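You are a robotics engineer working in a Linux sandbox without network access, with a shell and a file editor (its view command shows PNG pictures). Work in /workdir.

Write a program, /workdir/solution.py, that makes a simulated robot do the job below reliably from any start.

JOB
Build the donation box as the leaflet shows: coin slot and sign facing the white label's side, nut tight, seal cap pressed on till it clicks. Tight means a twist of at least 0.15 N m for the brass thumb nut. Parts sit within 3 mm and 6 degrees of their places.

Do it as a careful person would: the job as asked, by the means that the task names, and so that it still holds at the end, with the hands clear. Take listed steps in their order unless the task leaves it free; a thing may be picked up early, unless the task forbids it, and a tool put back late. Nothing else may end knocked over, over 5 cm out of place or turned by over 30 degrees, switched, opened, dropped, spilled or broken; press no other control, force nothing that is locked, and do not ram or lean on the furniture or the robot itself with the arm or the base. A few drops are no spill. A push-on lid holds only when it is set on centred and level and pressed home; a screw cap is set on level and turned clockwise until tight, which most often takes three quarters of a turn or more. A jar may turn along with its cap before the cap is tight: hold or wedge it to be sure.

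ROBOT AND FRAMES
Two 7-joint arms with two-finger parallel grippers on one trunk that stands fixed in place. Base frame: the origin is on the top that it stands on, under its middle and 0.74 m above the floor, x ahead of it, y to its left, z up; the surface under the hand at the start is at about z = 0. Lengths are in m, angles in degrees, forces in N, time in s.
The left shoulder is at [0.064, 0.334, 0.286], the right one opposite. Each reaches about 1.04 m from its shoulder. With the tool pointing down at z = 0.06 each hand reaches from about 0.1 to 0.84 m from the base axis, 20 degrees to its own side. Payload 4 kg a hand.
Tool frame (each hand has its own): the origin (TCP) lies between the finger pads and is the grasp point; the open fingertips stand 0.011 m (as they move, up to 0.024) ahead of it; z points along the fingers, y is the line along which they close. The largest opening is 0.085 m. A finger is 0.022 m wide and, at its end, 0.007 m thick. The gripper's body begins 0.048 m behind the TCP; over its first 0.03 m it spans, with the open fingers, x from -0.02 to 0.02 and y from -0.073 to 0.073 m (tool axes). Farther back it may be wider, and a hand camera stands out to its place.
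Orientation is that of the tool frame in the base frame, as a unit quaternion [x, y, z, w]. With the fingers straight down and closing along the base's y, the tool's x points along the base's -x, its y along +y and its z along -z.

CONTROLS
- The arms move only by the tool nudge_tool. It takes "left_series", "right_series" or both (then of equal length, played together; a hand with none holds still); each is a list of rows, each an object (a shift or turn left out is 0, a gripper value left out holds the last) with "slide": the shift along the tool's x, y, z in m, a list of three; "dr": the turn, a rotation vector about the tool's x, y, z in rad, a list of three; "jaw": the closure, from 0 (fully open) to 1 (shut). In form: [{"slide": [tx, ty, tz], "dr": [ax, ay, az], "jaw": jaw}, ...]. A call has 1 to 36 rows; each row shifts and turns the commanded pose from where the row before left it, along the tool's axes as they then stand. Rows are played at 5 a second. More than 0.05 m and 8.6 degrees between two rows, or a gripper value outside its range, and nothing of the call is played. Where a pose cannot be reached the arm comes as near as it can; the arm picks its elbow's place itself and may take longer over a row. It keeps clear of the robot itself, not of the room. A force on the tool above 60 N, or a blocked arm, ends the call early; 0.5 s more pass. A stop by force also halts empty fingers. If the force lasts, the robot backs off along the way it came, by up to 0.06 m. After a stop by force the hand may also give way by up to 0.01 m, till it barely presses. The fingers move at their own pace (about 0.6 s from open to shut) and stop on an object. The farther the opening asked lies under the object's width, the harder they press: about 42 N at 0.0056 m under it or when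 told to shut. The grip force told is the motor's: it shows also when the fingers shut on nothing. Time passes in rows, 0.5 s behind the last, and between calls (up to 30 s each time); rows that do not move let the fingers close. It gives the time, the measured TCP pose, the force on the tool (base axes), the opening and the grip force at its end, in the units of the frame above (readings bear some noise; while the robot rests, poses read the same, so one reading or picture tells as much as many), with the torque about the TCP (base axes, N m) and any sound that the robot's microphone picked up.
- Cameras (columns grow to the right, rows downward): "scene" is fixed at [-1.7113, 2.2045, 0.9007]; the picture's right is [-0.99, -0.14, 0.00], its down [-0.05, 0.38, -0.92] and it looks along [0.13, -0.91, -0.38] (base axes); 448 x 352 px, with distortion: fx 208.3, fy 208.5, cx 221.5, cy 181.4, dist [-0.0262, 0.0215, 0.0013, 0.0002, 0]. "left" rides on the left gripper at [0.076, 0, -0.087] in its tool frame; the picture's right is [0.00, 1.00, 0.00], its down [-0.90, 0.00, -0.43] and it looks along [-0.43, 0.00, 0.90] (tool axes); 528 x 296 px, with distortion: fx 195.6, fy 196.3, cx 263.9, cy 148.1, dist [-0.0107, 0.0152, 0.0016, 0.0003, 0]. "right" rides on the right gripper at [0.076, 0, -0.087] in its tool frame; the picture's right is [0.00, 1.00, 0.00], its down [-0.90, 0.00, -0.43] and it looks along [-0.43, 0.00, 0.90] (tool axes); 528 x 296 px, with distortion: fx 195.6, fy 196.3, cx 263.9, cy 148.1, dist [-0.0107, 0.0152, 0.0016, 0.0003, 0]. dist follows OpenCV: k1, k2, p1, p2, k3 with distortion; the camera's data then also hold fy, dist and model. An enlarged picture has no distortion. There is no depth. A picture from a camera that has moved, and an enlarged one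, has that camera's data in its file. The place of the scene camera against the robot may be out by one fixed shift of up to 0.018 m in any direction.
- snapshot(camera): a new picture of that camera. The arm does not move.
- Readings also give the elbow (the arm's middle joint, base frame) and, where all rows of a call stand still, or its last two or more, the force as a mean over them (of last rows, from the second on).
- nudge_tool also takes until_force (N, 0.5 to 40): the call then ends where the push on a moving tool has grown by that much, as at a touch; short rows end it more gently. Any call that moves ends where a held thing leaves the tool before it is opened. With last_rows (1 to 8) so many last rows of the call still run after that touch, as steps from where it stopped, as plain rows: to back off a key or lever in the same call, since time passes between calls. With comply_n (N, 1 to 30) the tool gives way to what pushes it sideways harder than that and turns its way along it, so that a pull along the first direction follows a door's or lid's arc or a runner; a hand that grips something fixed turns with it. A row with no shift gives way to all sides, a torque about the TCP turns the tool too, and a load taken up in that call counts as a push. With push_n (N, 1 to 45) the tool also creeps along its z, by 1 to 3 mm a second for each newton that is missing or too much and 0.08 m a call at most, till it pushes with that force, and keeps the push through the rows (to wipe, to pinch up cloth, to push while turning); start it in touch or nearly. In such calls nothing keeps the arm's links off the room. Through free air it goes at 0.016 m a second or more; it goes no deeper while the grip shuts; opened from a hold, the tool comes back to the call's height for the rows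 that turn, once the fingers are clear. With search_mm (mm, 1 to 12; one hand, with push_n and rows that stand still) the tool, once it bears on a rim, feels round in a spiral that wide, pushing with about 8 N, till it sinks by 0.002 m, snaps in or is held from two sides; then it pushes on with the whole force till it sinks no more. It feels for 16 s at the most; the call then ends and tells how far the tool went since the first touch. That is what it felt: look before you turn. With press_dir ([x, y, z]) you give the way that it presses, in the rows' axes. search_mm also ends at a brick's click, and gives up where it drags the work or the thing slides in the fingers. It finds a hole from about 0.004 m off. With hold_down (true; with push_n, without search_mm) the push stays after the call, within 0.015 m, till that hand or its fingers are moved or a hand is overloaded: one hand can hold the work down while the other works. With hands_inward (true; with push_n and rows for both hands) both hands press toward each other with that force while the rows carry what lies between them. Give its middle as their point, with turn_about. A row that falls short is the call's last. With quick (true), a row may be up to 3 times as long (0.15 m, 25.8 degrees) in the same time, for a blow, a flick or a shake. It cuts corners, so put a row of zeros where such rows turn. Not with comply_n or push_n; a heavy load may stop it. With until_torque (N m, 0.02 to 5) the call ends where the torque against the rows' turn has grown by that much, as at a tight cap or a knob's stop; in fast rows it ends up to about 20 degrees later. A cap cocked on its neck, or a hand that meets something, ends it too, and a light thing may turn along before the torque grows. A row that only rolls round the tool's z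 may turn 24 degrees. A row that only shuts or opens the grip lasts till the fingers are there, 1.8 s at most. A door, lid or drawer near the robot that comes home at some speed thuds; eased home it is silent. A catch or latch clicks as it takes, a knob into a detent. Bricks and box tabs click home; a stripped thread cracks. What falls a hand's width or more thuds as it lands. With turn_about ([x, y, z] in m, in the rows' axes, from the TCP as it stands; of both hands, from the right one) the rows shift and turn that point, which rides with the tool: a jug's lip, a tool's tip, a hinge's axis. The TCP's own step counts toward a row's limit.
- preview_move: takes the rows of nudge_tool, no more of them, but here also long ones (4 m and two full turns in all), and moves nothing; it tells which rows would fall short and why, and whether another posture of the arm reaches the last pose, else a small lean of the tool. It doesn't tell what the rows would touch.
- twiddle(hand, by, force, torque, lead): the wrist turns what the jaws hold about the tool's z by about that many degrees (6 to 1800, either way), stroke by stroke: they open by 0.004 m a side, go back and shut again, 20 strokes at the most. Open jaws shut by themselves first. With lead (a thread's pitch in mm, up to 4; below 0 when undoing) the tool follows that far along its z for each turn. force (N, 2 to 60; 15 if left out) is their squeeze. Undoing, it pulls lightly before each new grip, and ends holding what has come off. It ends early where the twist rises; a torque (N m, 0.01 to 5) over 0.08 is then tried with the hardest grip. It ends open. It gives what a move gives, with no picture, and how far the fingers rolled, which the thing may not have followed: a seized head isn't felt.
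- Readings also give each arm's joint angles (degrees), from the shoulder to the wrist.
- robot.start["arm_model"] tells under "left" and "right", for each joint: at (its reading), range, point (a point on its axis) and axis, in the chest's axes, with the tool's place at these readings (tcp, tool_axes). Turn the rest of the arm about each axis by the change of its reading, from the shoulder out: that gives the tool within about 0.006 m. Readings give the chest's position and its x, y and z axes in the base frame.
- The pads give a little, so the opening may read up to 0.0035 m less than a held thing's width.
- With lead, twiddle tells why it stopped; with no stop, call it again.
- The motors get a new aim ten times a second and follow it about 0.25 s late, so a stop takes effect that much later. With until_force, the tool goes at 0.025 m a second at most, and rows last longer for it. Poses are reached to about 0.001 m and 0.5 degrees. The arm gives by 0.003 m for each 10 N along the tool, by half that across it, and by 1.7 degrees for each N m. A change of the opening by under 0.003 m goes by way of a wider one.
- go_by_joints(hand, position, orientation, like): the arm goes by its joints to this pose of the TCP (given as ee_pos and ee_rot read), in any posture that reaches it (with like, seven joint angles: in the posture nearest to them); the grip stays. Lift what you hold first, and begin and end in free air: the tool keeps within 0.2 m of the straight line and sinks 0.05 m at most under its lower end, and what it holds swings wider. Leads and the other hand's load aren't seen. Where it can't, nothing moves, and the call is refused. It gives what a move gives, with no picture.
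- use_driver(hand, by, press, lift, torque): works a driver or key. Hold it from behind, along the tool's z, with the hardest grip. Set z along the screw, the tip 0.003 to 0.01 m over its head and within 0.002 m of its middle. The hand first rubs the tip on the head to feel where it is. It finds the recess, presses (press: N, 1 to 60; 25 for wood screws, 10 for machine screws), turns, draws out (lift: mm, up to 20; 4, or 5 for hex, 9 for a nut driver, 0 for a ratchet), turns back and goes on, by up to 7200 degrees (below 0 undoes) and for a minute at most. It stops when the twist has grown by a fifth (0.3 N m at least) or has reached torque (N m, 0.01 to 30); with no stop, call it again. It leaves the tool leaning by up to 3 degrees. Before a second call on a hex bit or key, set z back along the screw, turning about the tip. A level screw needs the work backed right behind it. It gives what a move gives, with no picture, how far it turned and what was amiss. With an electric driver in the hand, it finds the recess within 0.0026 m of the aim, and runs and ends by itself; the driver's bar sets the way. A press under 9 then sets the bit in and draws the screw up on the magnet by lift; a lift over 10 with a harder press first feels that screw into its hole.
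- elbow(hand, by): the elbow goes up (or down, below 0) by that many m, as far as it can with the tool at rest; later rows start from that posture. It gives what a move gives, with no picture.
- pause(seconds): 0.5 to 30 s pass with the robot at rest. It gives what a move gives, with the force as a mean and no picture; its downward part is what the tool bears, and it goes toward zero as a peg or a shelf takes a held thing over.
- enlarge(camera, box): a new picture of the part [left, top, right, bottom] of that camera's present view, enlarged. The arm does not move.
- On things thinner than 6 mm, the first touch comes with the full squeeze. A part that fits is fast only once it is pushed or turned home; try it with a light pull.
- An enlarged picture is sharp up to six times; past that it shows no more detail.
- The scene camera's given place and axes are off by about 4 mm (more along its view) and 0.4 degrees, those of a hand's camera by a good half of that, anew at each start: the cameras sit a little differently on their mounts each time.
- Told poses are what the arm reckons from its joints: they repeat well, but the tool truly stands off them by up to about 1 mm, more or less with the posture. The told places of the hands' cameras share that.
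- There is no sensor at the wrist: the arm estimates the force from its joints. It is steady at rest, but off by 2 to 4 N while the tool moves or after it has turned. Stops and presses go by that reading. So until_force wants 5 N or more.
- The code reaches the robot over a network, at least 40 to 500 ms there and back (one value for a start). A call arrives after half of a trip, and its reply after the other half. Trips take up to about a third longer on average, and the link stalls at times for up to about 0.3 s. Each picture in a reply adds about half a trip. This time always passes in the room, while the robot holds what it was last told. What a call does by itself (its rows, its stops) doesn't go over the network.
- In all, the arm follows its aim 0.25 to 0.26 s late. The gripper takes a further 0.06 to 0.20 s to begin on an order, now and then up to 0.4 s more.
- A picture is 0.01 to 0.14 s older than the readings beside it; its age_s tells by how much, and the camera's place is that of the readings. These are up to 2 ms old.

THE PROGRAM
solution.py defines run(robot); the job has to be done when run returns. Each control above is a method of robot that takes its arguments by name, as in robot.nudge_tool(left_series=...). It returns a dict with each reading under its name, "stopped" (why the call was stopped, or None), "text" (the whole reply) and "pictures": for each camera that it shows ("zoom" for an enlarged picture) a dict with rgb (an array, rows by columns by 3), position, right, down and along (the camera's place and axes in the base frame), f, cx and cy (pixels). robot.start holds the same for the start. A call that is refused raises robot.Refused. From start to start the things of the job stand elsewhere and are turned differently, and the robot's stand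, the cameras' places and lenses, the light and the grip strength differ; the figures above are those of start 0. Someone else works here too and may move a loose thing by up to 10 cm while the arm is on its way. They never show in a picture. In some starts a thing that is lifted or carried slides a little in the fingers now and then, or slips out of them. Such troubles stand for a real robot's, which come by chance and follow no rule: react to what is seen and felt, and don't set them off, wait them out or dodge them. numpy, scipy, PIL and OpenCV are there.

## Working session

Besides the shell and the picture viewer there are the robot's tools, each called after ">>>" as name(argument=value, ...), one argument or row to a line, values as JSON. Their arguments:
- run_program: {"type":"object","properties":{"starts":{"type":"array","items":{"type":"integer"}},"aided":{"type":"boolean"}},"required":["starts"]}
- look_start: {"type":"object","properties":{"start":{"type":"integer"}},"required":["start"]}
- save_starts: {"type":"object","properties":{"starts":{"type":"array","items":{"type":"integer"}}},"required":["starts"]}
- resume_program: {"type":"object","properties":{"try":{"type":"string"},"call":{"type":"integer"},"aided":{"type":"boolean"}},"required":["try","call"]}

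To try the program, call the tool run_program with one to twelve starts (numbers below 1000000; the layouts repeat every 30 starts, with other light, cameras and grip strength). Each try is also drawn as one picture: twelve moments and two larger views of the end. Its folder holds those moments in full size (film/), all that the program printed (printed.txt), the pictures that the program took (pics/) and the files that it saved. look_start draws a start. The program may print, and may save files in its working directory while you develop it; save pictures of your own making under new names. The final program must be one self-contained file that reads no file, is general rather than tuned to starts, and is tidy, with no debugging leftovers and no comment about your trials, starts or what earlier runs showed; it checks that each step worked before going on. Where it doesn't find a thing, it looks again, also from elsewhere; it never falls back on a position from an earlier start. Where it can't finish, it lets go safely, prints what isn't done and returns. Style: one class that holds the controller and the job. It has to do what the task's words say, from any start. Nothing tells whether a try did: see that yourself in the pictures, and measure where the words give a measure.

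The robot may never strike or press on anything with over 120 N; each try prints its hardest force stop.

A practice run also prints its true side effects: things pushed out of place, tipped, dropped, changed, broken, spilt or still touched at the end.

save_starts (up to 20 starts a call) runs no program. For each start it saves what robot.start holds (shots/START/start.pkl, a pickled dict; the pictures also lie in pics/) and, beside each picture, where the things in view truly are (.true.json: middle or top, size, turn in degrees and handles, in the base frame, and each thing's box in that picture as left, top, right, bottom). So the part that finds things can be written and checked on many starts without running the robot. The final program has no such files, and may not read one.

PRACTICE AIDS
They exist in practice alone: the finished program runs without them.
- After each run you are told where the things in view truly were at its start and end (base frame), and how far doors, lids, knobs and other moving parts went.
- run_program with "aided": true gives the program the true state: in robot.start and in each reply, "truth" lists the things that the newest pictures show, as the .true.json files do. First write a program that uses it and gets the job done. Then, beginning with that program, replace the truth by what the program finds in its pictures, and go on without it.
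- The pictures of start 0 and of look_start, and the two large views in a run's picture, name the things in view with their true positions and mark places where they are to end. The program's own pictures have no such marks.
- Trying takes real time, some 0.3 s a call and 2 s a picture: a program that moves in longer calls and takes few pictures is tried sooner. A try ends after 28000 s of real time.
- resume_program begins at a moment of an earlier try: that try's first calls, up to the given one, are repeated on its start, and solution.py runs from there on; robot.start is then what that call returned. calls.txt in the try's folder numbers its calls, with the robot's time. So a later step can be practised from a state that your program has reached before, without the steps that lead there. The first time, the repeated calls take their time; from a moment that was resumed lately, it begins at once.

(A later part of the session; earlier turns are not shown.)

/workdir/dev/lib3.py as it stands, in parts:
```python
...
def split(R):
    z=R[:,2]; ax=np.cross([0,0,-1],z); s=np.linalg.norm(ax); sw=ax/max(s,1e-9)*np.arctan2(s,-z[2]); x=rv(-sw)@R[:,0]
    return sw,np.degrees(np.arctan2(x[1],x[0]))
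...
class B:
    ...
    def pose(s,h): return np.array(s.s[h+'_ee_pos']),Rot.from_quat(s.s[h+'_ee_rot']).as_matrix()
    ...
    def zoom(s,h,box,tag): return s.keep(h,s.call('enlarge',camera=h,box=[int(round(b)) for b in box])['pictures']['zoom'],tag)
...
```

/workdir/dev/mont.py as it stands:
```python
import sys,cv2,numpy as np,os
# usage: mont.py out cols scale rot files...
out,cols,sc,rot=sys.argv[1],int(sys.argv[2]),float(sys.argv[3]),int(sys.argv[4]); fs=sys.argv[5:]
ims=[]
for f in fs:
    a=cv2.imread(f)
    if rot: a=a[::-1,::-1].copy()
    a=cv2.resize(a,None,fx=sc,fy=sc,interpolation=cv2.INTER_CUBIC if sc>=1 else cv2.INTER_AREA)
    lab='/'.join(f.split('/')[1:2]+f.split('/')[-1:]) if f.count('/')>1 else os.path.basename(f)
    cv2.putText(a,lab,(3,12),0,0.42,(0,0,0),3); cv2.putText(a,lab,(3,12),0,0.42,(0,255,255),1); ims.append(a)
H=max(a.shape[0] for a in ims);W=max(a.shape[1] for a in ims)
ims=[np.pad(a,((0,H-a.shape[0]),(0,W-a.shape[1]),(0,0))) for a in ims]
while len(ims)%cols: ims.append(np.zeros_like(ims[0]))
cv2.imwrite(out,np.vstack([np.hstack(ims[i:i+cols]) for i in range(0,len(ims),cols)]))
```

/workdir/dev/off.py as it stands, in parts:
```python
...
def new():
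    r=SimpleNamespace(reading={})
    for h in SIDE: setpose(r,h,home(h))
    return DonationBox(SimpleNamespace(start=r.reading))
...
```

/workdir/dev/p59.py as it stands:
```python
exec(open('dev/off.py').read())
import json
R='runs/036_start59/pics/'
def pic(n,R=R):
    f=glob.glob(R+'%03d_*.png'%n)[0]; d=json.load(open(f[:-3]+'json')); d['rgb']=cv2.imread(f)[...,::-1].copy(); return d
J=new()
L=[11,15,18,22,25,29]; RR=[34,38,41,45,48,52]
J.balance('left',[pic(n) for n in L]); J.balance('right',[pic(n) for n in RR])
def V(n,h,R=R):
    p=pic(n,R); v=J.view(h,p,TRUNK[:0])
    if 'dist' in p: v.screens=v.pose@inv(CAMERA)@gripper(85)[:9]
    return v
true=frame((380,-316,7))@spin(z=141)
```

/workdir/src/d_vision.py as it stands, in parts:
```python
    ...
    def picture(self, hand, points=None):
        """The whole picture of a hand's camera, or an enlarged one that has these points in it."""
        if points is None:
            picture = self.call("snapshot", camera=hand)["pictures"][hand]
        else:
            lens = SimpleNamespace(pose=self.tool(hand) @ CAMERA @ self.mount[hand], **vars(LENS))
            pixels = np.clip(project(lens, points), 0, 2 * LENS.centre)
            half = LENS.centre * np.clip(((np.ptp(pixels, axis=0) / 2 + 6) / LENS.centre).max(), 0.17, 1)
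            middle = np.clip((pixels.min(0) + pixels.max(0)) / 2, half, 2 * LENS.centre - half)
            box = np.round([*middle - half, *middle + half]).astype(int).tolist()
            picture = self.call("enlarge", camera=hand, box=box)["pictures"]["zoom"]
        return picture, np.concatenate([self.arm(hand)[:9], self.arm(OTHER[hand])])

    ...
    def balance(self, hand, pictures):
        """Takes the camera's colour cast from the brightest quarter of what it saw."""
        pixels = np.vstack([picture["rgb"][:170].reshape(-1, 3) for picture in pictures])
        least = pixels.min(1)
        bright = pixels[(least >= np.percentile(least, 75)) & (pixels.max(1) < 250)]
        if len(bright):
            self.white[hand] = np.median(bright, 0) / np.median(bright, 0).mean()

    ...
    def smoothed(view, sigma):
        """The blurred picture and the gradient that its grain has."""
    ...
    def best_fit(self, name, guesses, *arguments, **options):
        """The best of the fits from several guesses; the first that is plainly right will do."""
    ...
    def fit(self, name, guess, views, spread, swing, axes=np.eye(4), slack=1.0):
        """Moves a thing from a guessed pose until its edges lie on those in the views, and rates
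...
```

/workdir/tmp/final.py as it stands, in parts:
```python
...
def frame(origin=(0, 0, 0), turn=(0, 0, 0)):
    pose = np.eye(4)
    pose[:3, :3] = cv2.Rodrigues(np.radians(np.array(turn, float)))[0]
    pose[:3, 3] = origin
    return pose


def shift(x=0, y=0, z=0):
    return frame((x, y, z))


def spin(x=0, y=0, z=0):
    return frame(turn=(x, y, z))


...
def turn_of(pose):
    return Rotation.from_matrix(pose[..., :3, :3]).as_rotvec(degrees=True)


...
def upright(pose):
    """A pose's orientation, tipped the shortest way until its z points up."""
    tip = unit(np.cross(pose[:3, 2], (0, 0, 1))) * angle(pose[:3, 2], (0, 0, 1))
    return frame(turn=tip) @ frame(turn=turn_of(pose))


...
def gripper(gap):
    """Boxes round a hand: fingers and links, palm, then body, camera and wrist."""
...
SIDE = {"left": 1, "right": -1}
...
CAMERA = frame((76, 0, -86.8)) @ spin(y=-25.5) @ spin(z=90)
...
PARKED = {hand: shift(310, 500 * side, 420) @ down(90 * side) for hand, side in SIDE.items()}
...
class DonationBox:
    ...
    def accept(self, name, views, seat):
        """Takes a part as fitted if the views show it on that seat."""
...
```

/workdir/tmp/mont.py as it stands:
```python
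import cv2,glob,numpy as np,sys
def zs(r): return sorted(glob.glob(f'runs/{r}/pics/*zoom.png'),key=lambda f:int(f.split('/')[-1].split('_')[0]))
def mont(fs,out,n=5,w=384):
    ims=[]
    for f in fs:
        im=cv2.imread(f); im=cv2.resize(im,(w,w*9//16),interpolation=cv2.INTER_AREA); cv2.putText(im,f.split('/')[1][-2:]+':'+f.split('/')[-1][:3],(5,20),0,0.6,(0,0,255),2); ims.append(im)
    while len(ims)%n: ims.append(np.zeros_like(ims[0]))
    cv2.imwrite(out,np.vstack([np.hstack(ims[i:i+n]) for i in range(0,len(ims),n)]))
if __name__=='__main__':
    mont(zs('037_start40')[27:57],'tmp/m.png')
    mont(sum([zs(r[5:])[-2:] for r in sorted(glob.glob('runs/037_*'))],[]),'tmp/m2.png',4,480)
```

View /workdir/tmp/m.png

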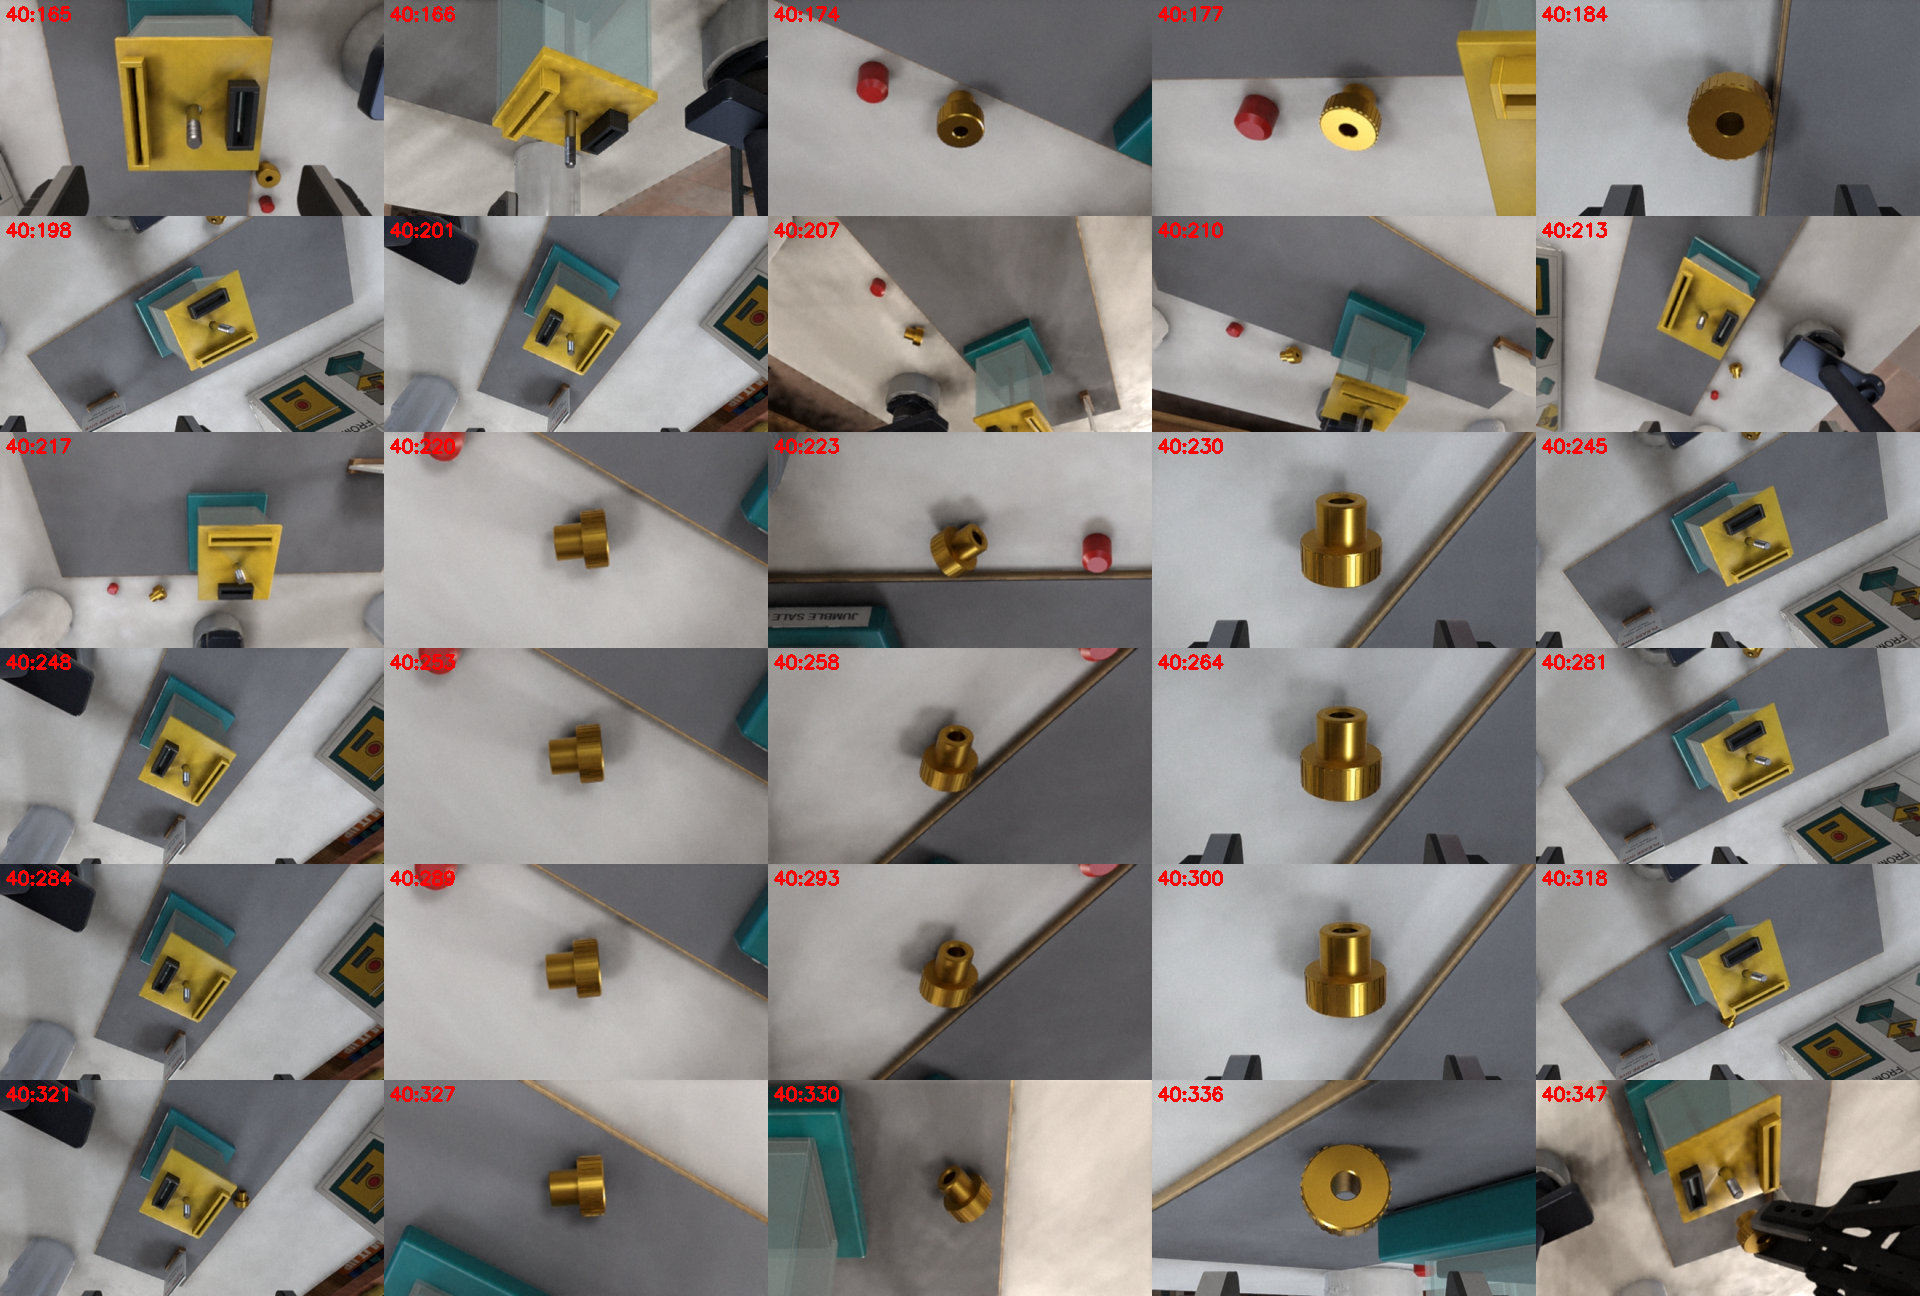

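View /workdir/tmp/m2.png

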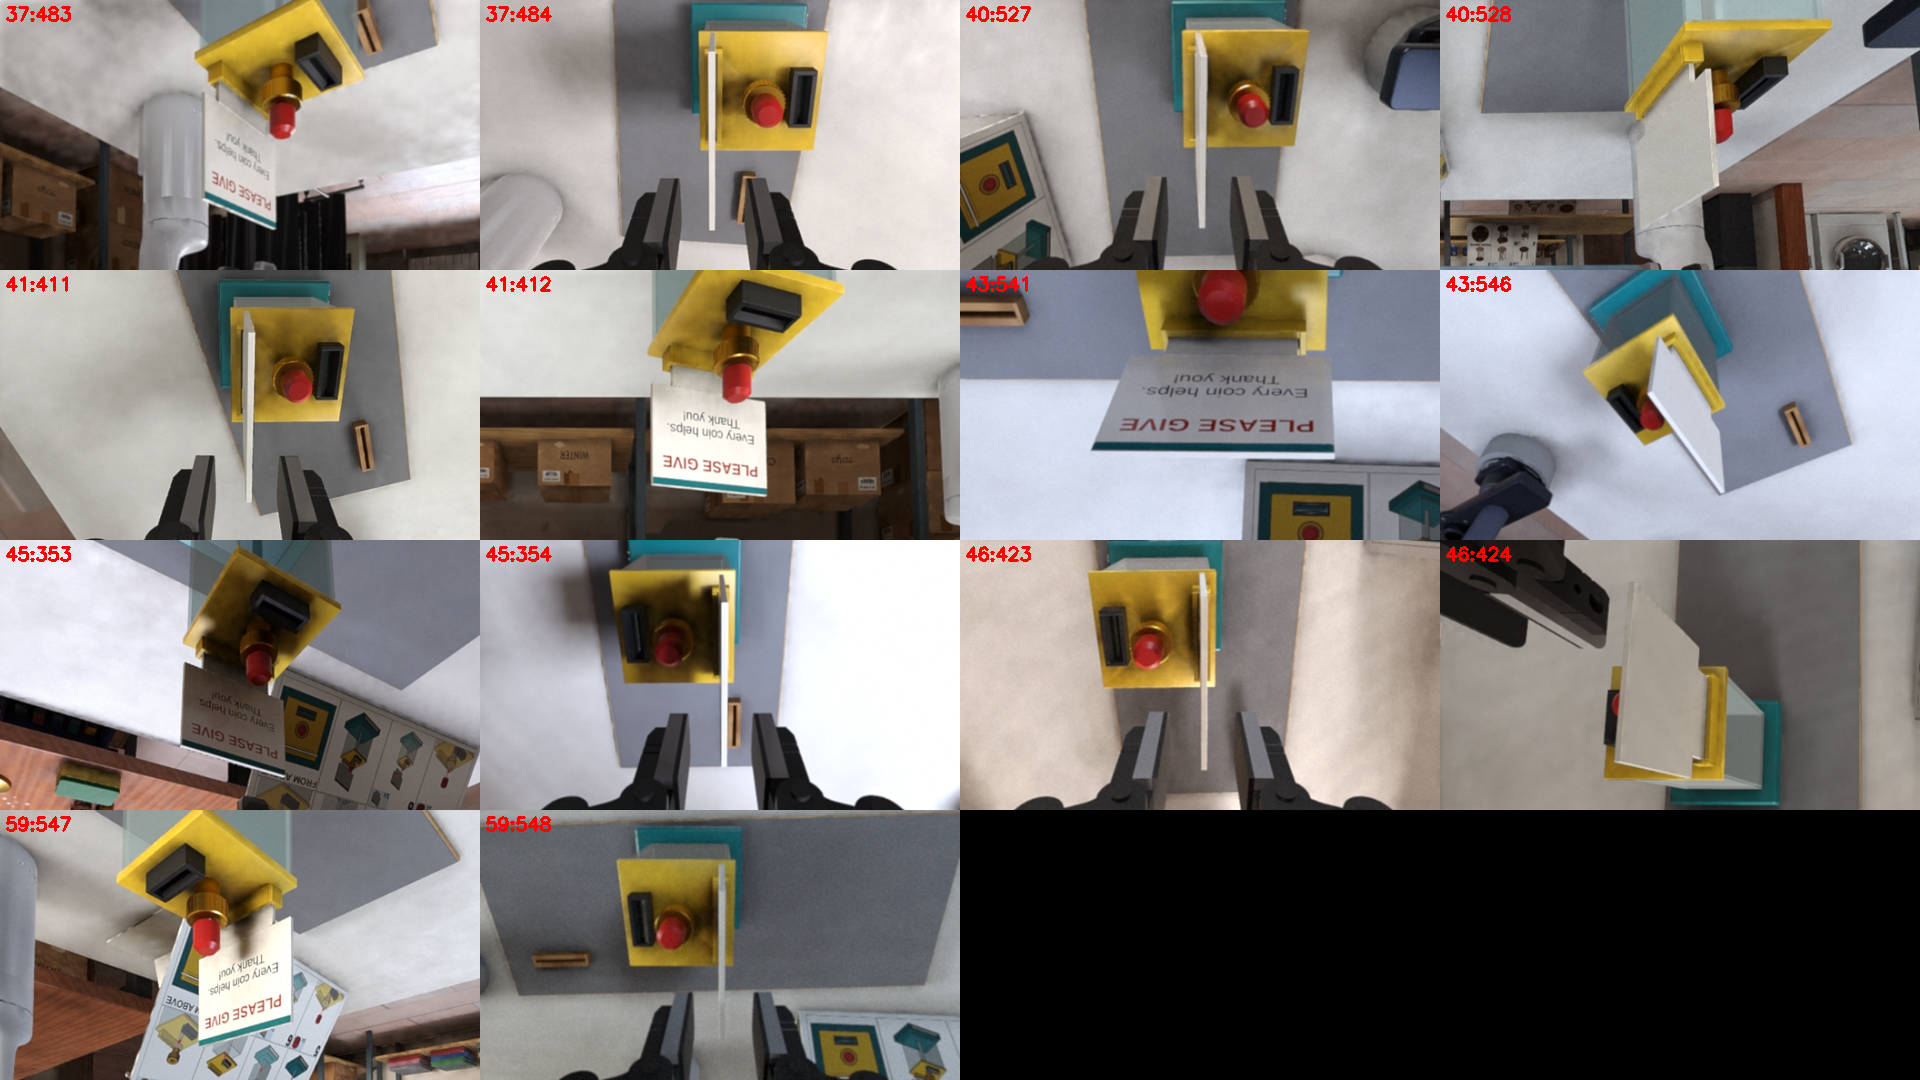

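>>> run_program(
  starts=[48,49,50,51,52,53,55],
)

```text
start 48: the program ran to its end; ended at 772 s after 323 calls; force stops 0; side effects: none; picture: runs/038_start48/film.png
truly, at the start (base frame, m): donation box base middle [0.3, -0.09, 0.096], turned -90.0 degrees; clear coin case middle [0.355, 0.042, 0.062], turned -84.0 degrees; appeal sign middle [0.385, -0.29, 0.055], turned -90.0 degrees; donation box leaflet middle [0.619, 0.132, 0.133], turned -89.0 degrees; grey work board middle [0.335, -0.09, 0.011], turned -90.0 degrees; sponge middle [0.81, -0.15, 0.076]; battery middle [0.888, -0.1, 0.085], turned -137.0 degrees
truly, at the end (base frame, m): donation box base middle [0.3, -0.09, 0.096], turned -90.0 degrees; clear coin case middle [0.3, -0.09, 0.086], turned -90.0 degrees; coin slot lid middle [0.3, -0.09, 0.147], turned -90.0 degrees; appeal sign middle [0.332, -0.09, 0.195], turned -89.0 degrees; brass thumb nut middle [0.3, -0.09, 0.16], turned 109.0 degrees; red seal cap middle [0.3, -0.09, 0.184], turned -57.0 degrees
Setback: the lid does not sit on its seat.
The donation box is built.

start 49: the program ran to its end; ended at 1016 s after 495 calls; force stops 0; side effects: none; picture: runs/038_start49/film.png
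truly, at the start (base frame, m): donation box base middle [0.117, -0.14, 0.089], turned 89.0 degrees; clear coin case middle [0.305, 0.042, 0.062], turned -84.0 degrees; coin slot lid middle [0.198, -0.318, 0.02], turned -6.0 degrees; appeal sign middle [0.335, -0.29, 0.055], turned -90.0 degrees; brass thumb nut middle [0.123, 0.151, 0.013], turned -109.0 degrees; donation box leaflet middle [0.57, 0.087, 0.133], turned -92.0 degrees; grey work board middle [0.285, -0.09, 0.011], turned -90.0 degrees; sponge middle [0.76, -0.15, 0.076]
truly, at the end (base frame, m): donation box base middle [0.328, -0.12, 0.096], turned 88.0 degrees; clear coin case middle [0.328, -0.12, 0.086], turned -92.0 degrees; coin slot lid middle [0.328, -0.12, 0.147], turned 88.0 degrees; appeal sign middle [0.295, -0.119, 0.195], turned 88.0 degrees; brass thumb nut middle [0.328, -0.12, 0.16], turned -112.0 degrees; red seal cap middle [0.328, -0.12, 0.184], turned -21.0 degrees
Setback: the box is not where it was.
Setback: the sign does not sit on its seat.
The donation box is built.

start 50: the program ran to its end; ended at 809 s after 333 calls; force stops 0; side effects: none; picture: runs/038_start50/film.png
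truly, at the start (base frame, m): donation box base middle [0.265, 0.002, 0.096], turned -87.0 degrees; clear coin case middle [0.132, 0.038, 0.055], turned 81.0 degrees; coin slot lid middle [0.261, -0.133, 0.02], turned 3.0 degrees; appeal sign middle [0.359, -0.194, 0.055], turned -87.0 degrees; donation box leaflet middle [0.56, 0.143, 0.133], turned -94.0 degrees; grey work board middle [0.3, 0.004, 0.011], turned -87.0 degrees; sponge middle [0.76, -0.05, 0.076]
truly, at the end (base frame, m): donation box base middle [0.265, 0.002, 0.096], turned -87.0 degrees; clear coin case middle [0.264, 0.002, 0.086], turned 3.0 degrees; coin slot lid middle [0.264, 0.002, 0.147], turned -87.0 degrees; appeal sign middle [0.297, 0.004, 0.195], turned -87.0 degrees; brass thumb nut middle [0.265, 0.002, 0.16], turned 12.0 degrees; red seal cap middle [0.265, 0.002, 0.184], turned 155.0 degrees
The donation box is built.

start 51: the program ran to its end; ended at 943 s after 388 calls; force stops 0; side effects: none; picture: runs/038_start51/film.png
truly, at the start (base frame, m): donation box base middle [0.3, -0.04, 0.096], turned -90.0 degrees; clear coin case middle [0.355, 0.092, 0.062], turned -84.0 degrees; appeal sign middle [0.385, -0.24, 0.055], turned -90.0 degrees; donation box leaflet middle [0.586, 0.154, 0.133], turned -91.0 degrees; grey work board middle [0.335, -0.04, 0.011], turned -90.0 degrees
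truly, at the end (base frame, m): donation box base middle [0.3, -0.04, 0.096], turned -90.0 degrees; clear coin case middle [0.3, -0.04, 0.086], turned -90.0 degrees; coin slot lid middle [0.3, -0.041, 0.147], turned -90.0 degrees; appeal sign middle [0.332, -0.04, 0.195], turned -90.0 degrees; brass thumb nut middle [0.3, -0.04, 0.16], turned 21.0 degrees; red seal cap middle [0.3, -0.04, 0.184], turned -129.0 degrees
Setback: the sign does not sit on its seat.
The donation box is built.

start 52: the program ran to its end; ended at 778 s after 353 calls; force stops 0; side effects: none; picture: runs/038_start52/film.png
truly, at the start (base frame, m): donation box base middle [0.3, -0.04, 0.096], turned -90.0 degrees; clear coin case middle [0.355, 0.092, 0.062], turned -84.0 degrees; coin slot lid middle [0.203, -0.213, 0.018], turned -100.0 degrees; appeal sign middle [0.385, -0.24, 0.055], turned -90.0 degrees; donation box leaflet middle [0.592, 0.237, 0.133], turned -80.0 degrees; grey work board middle [0.335, -0.04, 0.011], turned -90.0 degrees; sponge middle [0.81, -0.1, 0.076]
truly, at the end (base frame, m): donation box base middle [0.3, -0.04, 0.096], turned -90.0 degrees; clear coin case middle [0.301, -0.04, 0.086], turned -90.0 degrees; coin slot lid middle [0.3, -0.041, 0.147], turned -90.0 degrees; appeal sign middle [0.334, -0.041, 0.195], turned -90.0 degrees; brass thumb nut middle [0.3, -0.04, 0.16], turned -146.0 degrees; red seal cap middle [0.3, -0.04, 0.184], turned 109.0 degrees
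The donation box is built.

start 53: the program ran to its end; ended at 1748 s after 828 calls; force stops 0; side effects: none; picture: runs/038_start53/film.png
truly, at the start (base frame, m): donation box base middle [0.172, -0.038, 0.093], turned 45.0 degrees; clear coin case middle [0.355, 0.092, 0.062], turned -84.0 degrees; coin slot lid middle [0.308, -0.246, 0.02], turned 11.0 degrees; appeal sign middle [0.385, -0.24, 0.055], turned -90.0 degrees; red seal cap middle [0.488, -0.009, 0.009], turned -41.0 degrees; donation box leaflet middle [0.584, 0.241, 0.133], turned -90.0 degrees; grey work board middle [0.335, -0.04, 0.011], turned -90.0 degrees; sponge middle [0.81, -0.1, 0.076]
truly, at the end (base frame, m): donation box base middle [0.349, -0.067, 0.096], turned 45.0 degrees; clear coin case middle [0.349, -0.067, 0.086], turned -135.0 degrees; coin slot lid middle [0.348, -0.067, 0.147], turned 45.0 degrees; appeal sign middle [0.384, -0.24, 0.055], turned -90.0 degrees; brass thumb nut middle [0.349, -0.067, 0.16], turned 136.0 degrees; red seal cap middle [0.488, -0.009, 0.009], turned -41.0 degrees
Setback: the box is not where it was.
Setback: the box is not where it was.
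Setback: the box is not where it was.
Setback: the box is not where it was.
Setback: the box is not where it was.
Setback: the box is not where it was.
Setback: the box is not where it was.
Setback: the box is not where it was.
Setback: the box is not where it was.
Setback: the box is not where it was.
Setback: the box is not where it was.
Setback: the box is not where it was.
Setback: the box is not where it was.
Setback: the box is not where it was.
Setback: the box is not where it was.
Setback: the box is not where it was.
Setback: the box is not where it was.
Setback: the box is not where it was.
Setback: the box is not where it was.
Setback: the box is not where it was.
Not done: the nut is not tight; the cap is not fitted; the sign is not fitted.

start 55: the program ran to its end; ended at 941 s after 396 calls; force stops 0; side effects: none; picture: runs/038_start55/film.png
truly, at the start (base frame, m): donation box base middle [0.3, -0.09, 0.096], turned -90.0 degrees; clear coin case middle [0.181, 0.144, 0.055], turned -91.0 degrees; appeal sign middle [0.385, -0.29, 0.055], turned -90.0 degrees; donation box leaflet middle [0.607, 0.126, 0.133], turned -84.0 degrees; grey work board middle [0.335, -0.09, 0.011], turned -90.0 degrees; sponge middle [0.81, -0.15, 0.076]; battery middle [0.888, -0.14, 0.085], turned -113.0 degrees; battery middle [0.924, -0.14, 0.085], turned -149.0 degrees
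truly, at the end (base frame, m): donation box base middle [0.3, -0.09, 0.096], turned -90.0 degrees; clear coin case middle [0.3, -0.09, 0.086], turned -90.0 degrees; coin slot lid middle [0.299, -0.09, 0.147], turned -90.0 degrees; appeal sign middle [0.332, -0.09, 0.195], turned -90.0 degrees; brass thumb nut middle [0.3, -0.09, 0.16], turned 146.0 degrees; red seal cap middle [0.3, -0.09, 0.184], turned -156.0 degrees
Setback: the lid is not where it was.
Setback: the lid does not sit on its seat.
The donation box is built.
```

```bash
cd /workdir; awk '{print $1,$2,$4}' runs/038_start53/calls.txt | grep -E "enlarge|twiddle" | tr '\n' ';' | sed 's/enlarge/e/g; s/snapshot/s/g' | cut -c1-1100; python3 - <<'E'
exec(open('tmp/mont.py').read().split('if __name__')[0])
z=zs('038_start53'); print(len(z)); mont(z[30:60],'tmp/m.png')
E
```

```text
5 23.5 e;6 23.7 e;48 103.8 e;51 108.8 e;57 121.6 e;71 142.4 e;74 146.2 e;82 161.5 e;85 169.9 e;88 181.7 e;92 204.6 e;95 226.2 e;99 254.8 e;109 270.7 e;110 270.8 e;113 278.7 e;114 278.8 e;118 282.7 e;119 282.8 e;121 284.8 e;122 284.9 e;125 287.4 e;126 287.6 e;133 311.1 e;134 311.2 e;137 314.3 e;138 314.4 e;145 330.3 e;148 334.0 e;154 345.0 e;165 361.3 e;166 361.4 e;170 367.4 e;171 367.5 e;174 370.3 e;175 370.4 e;182 383.6 e;185 387.4 e;191 399.0 e;200 413.6 e;201 413.7 e;205 416.4 e;206 416.5 e;209 420.8 e;210 420.9 e;213 423.8 e;214 423.9 e;225 444.8 e;226 444.9 e;232 509.9 twiddle;235 512.3 e;236 512.4 e;242 571.3 twiddle;245 573.9 e;246 574.0 e;252 641.5 twiddle;255 643.9 e;256 644.0 e;260 661.5 twiddle;263 664.1 e;264 664.3 e;272 683.2 e;275 688.0 e;283 702.2 e;284 702.3 e;288 719.7 twiddle;291 722.3 e;292 722.5 e;300 737.7 e;303 741.6 e;311 755.9 e;312 756.0 e;316 774.2 twiddle;319 776.6 e;320 776.7 e;328 792.6 e;331 796.7 e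;339 811.6 e;340 811.7 e;346 830.3 twiddle;349 832.9 e;350 833.0 e;354 850.3 twiddle;357 852.7 e;358 852.8 e;366 868.6 e;369 872.6 e;377 887.2 e;378 887.3 e;3
173
```

View /workdir/tmp/m.png

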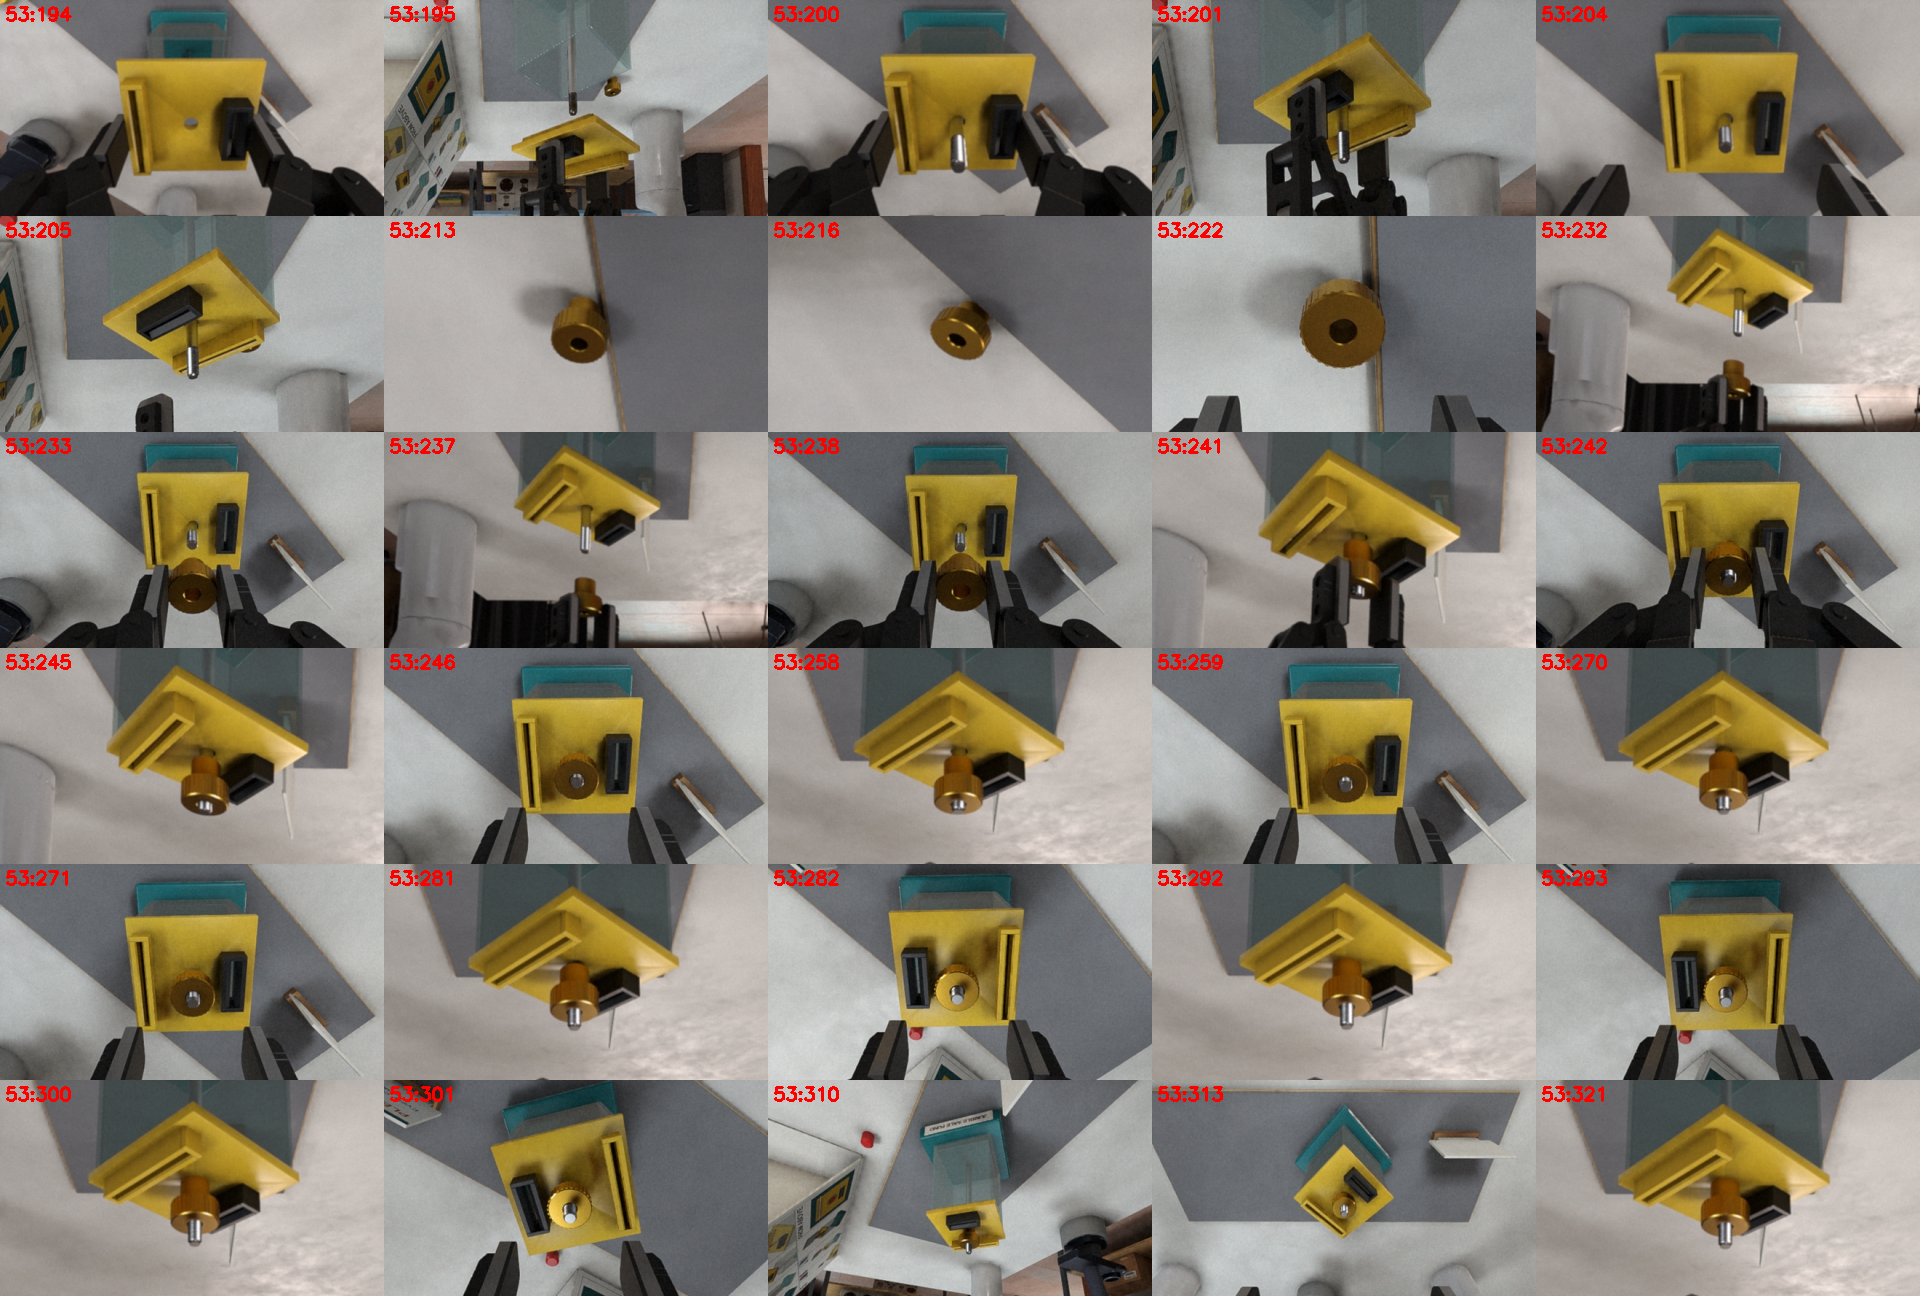

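```bash
cd /workdir; grep -h -A0 "rate base" runs/03[012]*/log.txt | awk '{for(i=1;i<=NF;i++) if($i ~ /^e0\./) print substr($i,2)}' | sort -n | awk '{a[NR]=$1} END{print NR, a[1],a[int(NR*.01)+1],a[int(NR*.03)],a[int(NR*.1)],a[int(NR*.5)]}'; grep -H "rate base" runs/03[012]*/log.txt | grep -E "e0\.[0-3]" | cut -c1-150 | head -20; cat > tmp/n53.py <<'E'
exec(open('dev/p59.py').read())
R='runs/038_start53/pics/'
zs=sorted(int(f.split('/')[-1].split('_')[0]) for f in glob.glob(R+'*zoom.png'))
J=new()
for h,n in zip(SIDE,zs[:2]):
    J.balance(h,[pic(int(f.split('/')[-1][:3]),R) for f in sorted(glob.glob(R+f'???_{h}.png'))[1:7]])
    v=V(n,h,R); tool=PARKED[h]; f=J.fit("fingers", tool, [v], (2.5, 2.5, 4), 0.2, tool, slack=0.01); J.mount[h]=inv(v.pose) @ tool @ inv(f.pose) @ v.pose
base=frame((349,-67,7))@spin(z=45); J.loose={'base':base}
def W(a):
    vs=[V(a,'left',R),V(a+1,'right',R)]
    for v in vs: v.screens=vs[1].pose@inv(J.mount['right'])@inv(CAMERA)@gripper(45)[:9]
    return vs
if __name__=='__main__':
  for a in (258,270,281,292,300,321):
    vs=W(a); row=[]
    for z in (147,139.5,None):
        J.built={'case':shift(z=24),'lid':shift(z=127)}
        if z: J.built['nut']=shift(z=z)
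        r=J.fit('base',base,vs,(3,3,0.05),(0.02,0.02,1.5)); row.append(round(float(r.edges),2))
    J.built['nut']=shift(z=147)
    ns=[J.fit('nut',base@shift(z=h),vs,(1.5,1.5,2.5),0.5) for h in (139.5,143,147)]
    off=[round(float(J.fit('base',frame((d*np.cos(t),d*np.sin(t),0))@base,vs,(3,3,0.05),(0.02,0.02,1.5)).edges),2) for d in (20,40) for t in (0,2,4)]
    print(a,row,[(round(float(n.edges),2),round(float((inv(base)@n.pose)[2,3]),1)) for n in ns],off)
E
python3 tmp/n53.py
```

```text
566 0.17 0.29 0.32 0.46 0.58
runs/030_start11/log.txt: 360.5 #167   rate base+case e0.29 c0.56 m0.00 s0.5 =0.53 BAD at[482.0, 31.0, 97.0] t0.0 ERR[5.5, -1.2, 0.8] y9.3 t0.0
runs/030_start13/log.txt: 556.5 #238  rate base+case+lid+nut e0.35 c0.89 m0.37 s0.9 =0.91 BAD at[299.0, 61.0, 97.0] t0.0 ERR[-1.5, 1.1, 0.7] y-4.1 t0.
runs/031_start11/log.txt: 355.6 #156    rate base+case e0.39 c0.97 m0.00 s0.4 =0.62 BAD at[480.0, 31.0, 97.0] t0.0 ERR[1.8, -0.4, 0.8] y-2.1 t0.0
runs/031_start11/log.txt: 359.5 #160   rate base+case e0.32 c0.77 m0.00 s0.5 =0.65 BAD at[483.0, 30.0, 97.0] t0.0 ERR[4.8, -1.0, 0.7] y7.7 t0.0
runs/031_start11/log.txt: 710.2 #270   rate base+case+lid+nut e0.29 c0.94 m0.41 s0.9 =0.89 BAD at[480.0, 33.0, 97.0] t0.0 ERR[2.3, 1.8, 0.8] y-6.0 t0.
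runs/031_start11/log.txt: 710.2 #270   rate base+case+lid+nut e0.26 c0.94 m0.41 s0.9 =0.85 BAD at[477.0, 33.0, 97.0] t0.0 ERR[-1.3, 1.8, 0.8] y6.0 t0.
runs/031_start24/log.txt: 136.6 #56     rate base e0.17 c0.14 m0.00 s1.0 =0.24 BAD at[177.0, -64.0, 93.0] t3.1 ERR[55.7, 76.0, 4.4] y3.4 t3.1
runs/031_start24/log.txt: 442.1 #182     rate base+case e0.32 c0.99 m0.00 s0.7 =0.81 BAD at[320.0, -71.0, 97.0] t0.0 ERR[-1.0, 0.6, 0.8] y4.9 t0.0
runs/031_start24/log.txt: 452.0 #188    rate base+case e0.39 c0.97 m0.00 s0.4 =0.73 BAD at[321.0, -72.0, 97.0] t0.0 ERR[-0.3, 0.4, 0.7] y-3.6 t0.0
runs/031_start25/log.txt: 227.4 #119     rate base+case e0.30 c0.90 m0.00 s0.7 =0.76 BAD at[300.0, -90.0, 97.0] t0.0 ERR[0.0, -0.4, 0.8] y-6.5 t0.0
runs/031_start25/log.txt: 227.4 #119     rate base+case e0.35 c0.93 m0.00 s0.7 =0.82 BAD at[299.0, -90.0, 97.0] t0.0 ERR[-0.6, -0.4, 0.7] y4.6 t0.0
runs/031_start25/log.txt: 235.2 #125    rate base+case e0.34 c0.91 m0.00 s0.3 =0.55 BAD at[300.0, -90.0, 97.0] t0.0 ERR[0.0, 0.2, 0.7] y-7.6 t0.0
runs/031_start25/log.txt: 235.2 #125    rate base+case e0.36 c0.90 m0.00 s0.3 =0.56 BAD at[300.0, -89.0, 97.0] t0.0 ERR[-0.0, 0.8, 0.7] y4.8 t0.0
runs/031_start25/log.txt: 464.5 #245    rate base+case+lid e0.32 c0.98 m0.40 s0.6 =0.93 BAD at[297.0, -92.0, 97.0] t0.0 ERR[-2.6, -2.1, 0.7] y-6.0 t0.
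runs/031_start25/log.txt: 464.5 #245    rate base+case+lid e0.29 c0.93 m0.32 s0.6 =0.85 BAD at[300.0, -92.0, 97.0] t0.0 ERR[0.4, -2.4, 0.7] y5.7 t0.0
runs/031_start25/log.txt: 709.4 #301  rate base+case+lid+nut e0.30 c0.91 m0.44 s0.9 =0.88 BAD at[300.0, -92.0, 97.0] t0.1 ERR[0.3, -2.0, 0.7] y4.8 t0.
runs/031_start25/log.txt: 729.9 #310   rate base+case+lid+nut e0.32 c0.96 m0.46 s0.9 =0.94 BAD at[300.0, -91.0, 97.0] t0.1 ERR[0.2, -1.0, 0.6] y-3.6 t
runs/031_start25/log.txt: 729.9 #310   rate base+case+lid+nut e0.28 c0.90 m0.44 s0.9 =0.86 BAD at[300.0, -92.0, 97.0] t0.1 ERR[0.2, -1.9, 0.6] y6.0 t0
runs/031_start7/log.txt: 291.3 #148     rate base+case e0.31 c0.86 m0.32 s0.5 =0.84 BAD at[318.0, -117.0, 97.0] t0.0 ERR[-1.9, 2.6, 0.8] y-7.2 t0.0
runs/031_start7/log.txt: 291.3 #148     rate base+case e0.35 c0.84 m0.26 s0.5 =0.84 BAD at[320.0, -118.0, 97.0] t0.0 ERR[-0.2, 2.2, 0.8] y4.4 t0.0
258 [0.57, 0.49, 0.54] [(0.68, 144.9), (0.69, 147.2), (0.7, 147.6)] [0.25, 0.33, 0.24, 0.24, 0.18, 0.2]
270 [0.48, 0.47, 0.52] [(0.68, 141.6), (0.69, 144.9), (0.69, 145.3)] [0.26, 0.32, 0.26, 0.25, 0.19, 0.2]
281 [0.5, 0.49, 0.53] [(0.69, 140.7), (0.7, 141.1), (0.7, 141.5)] [0.26, 0.33, 0.3, 0.21, 0.21, 0.2]
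292 [0.48, 0.54, 0.53] [(0.68, 138.4), (0.68, 138.7), (0.52, 143.2)] [0.25, 0.27, 0.3, 0.22, 0.19, 0.22]
300 [0.48, 0.52, 0.52] [(0.7, 138.9), (0.7, 139.4), (0.43, 149.3)] [0.25, 0.31, 0.3, 0.21, 0.18, 0.21]
321 [0.47, 0.52, 0.53] [(0.69, 140.4), (0.69, 140.8), (0.37, 148.3)] [0.25, 0.33, 0.28, 0.24, 0.18, 0.21]
```

```bash
cd /workdir; cat > tmp/n53b.py <<'E'
src_=open('tmp/n53.py').read().split("if __name__")[0]; exec(src_)
calls=[int(l.split()[0]) for l in open('runs/038_start53/calls.txt') if 'enlarge' in l]; P=dict(zip(calls,zs))
g={h:J.smoothed(V(n,h,R),0.8)[1] for h,n in zip(SIDE,zs[:2])}; print(g)
def one(c):
    gr=J.smoothed(V(P[c],'left',R),0.8)[1]; return V(P[c],min(SIDE,key=lambda h:abs(np.log(g[h]/gr))),R)
def rel(p): q=inv(base)@p; return np.r_[q[:3,3],turn_of(q)].round(1)
def two(c):
    vs=[V(P[c],'left',R),V(P[c+1],'right',R)]
    near=min((0,1),key=lambda i:norm(vs[i].pose[:2,3]-base[:2,3]))
    for v in vs: v.screens=vs[near].pose@inv(J.mount[list(SIDE)[near]])@inv(CAMERA)@gripper(45)[:9]
    return vs
r=J.fit('base',base,[one(71),one(74)],3,3); print('base',round(r.edges,2),rel(r.pose))
J.loose['base']=shift(*r.pose[:2,3],7)@upright(r.pose)
def tv(c):
    guesses=[J.loose["base"] @ spin(z=turn) for turn in (0, -4, 4, -9, 9)]
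    b=J.best_fit("base", guesses, two(c), (3, 3, 0.05), (0.02, 0.02, 1.5)); print(c,'box',b.good,round(b.edges,2),rel(b.pose))
    if b.good: J.loose['base']=b.pose
for c in (109,113,118,121,125,133): tv(c)
s=J.loose['base']@shift(z=24); print(J.accept('case',two(137),s)); print('case',J.built.get('case',np.eye(4))[:3,3],turn_of(J.built.get('case',np.eye(4))),rel(J.loose['base']))
for c in (165,170): tv(c)
s=J.loose['base']@shift(z=127); print(J.accept('lid',two(174),s)); print('lid',J.built['lid'][:3,3],turn_of(J.built['lid']),rel(J.loose['base']))
for c in (200,205,209,213): tv(c)
J.built['nut']=shift(z=147)
for c in (225,235,245,255,263,283,291,311,319): tv(c)
J.built['nut']=shift(z=139.5)
for c in (263,291,319): tv(c)
mont=None
E
python3 tmp/n53b.py 2>&1 | sed 's/np.float64//g'; python3 - <<'E'
import os; os.chdir('/workdir')
exec(open('tmp/mont.py').read().split('if __name__')[0])
z=zs('038_start53'); mont(z[2:30]+z[60:62],'tmp/m.png')
E
```

```text
{'left': 0.6728971004486084, 'right': 0.9018876552581787}
base 0.71 [ 1.4 -2.8 -2.1 -0.1 -0.5 -0.1]
109 box True 0.66 [-1.  -3.1 -0.  -0.  -0.  -0. ]
113 box True 0.56 [-1.5 -3.4 -0.   0.  -0.   0.4]
118 box False 0.57 [-1.7 -2.4 -0.  -0.   0.   0.5]
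121 box True 0.54 [-1.7 -2.6 -0.  -0.  -0.   0.6]
125 box True 0.52 [-1.7 -3.2 -0.   0.  -0.   0.9]
133 box True 0.58 [-0.1 -2.2  0.  -0.   0.  -0.5]
True
case [-0.13 -0.46 22.94] [-0.13  0.09  0.34] [-1.  -2.9  0.  -0.   0.   0.1]
165 box False 0.36 [-0.9 -2.9  0.  -0.   0.  -0.2]
170 box False 0.34 [-0.3 -3.  -0.  -0.   0.  -0. ]
Traceback (most recent call last):
  File "/workdir/tmp/n53b.py", line 21, in <module>
    s=J.loose['base']@shift(z=127); print(J.accept('lid',two(174),s)); print('lid',J.built['lid'][:3,3],turn_of(J.built['lid']),rel(J.loose['base']))
                                          ~~~~~~~~^^^^^^^^^^^^^^^^^^
  File "/workdir/tmp/final.py", line 1118, in accept
    views = self.true_views(views)
  File "/workdir/tmp/final.py", line 1101, in true_views
    raise RuntimeError("the box is not where it was")
RuntimeError: the box is not where it was
```

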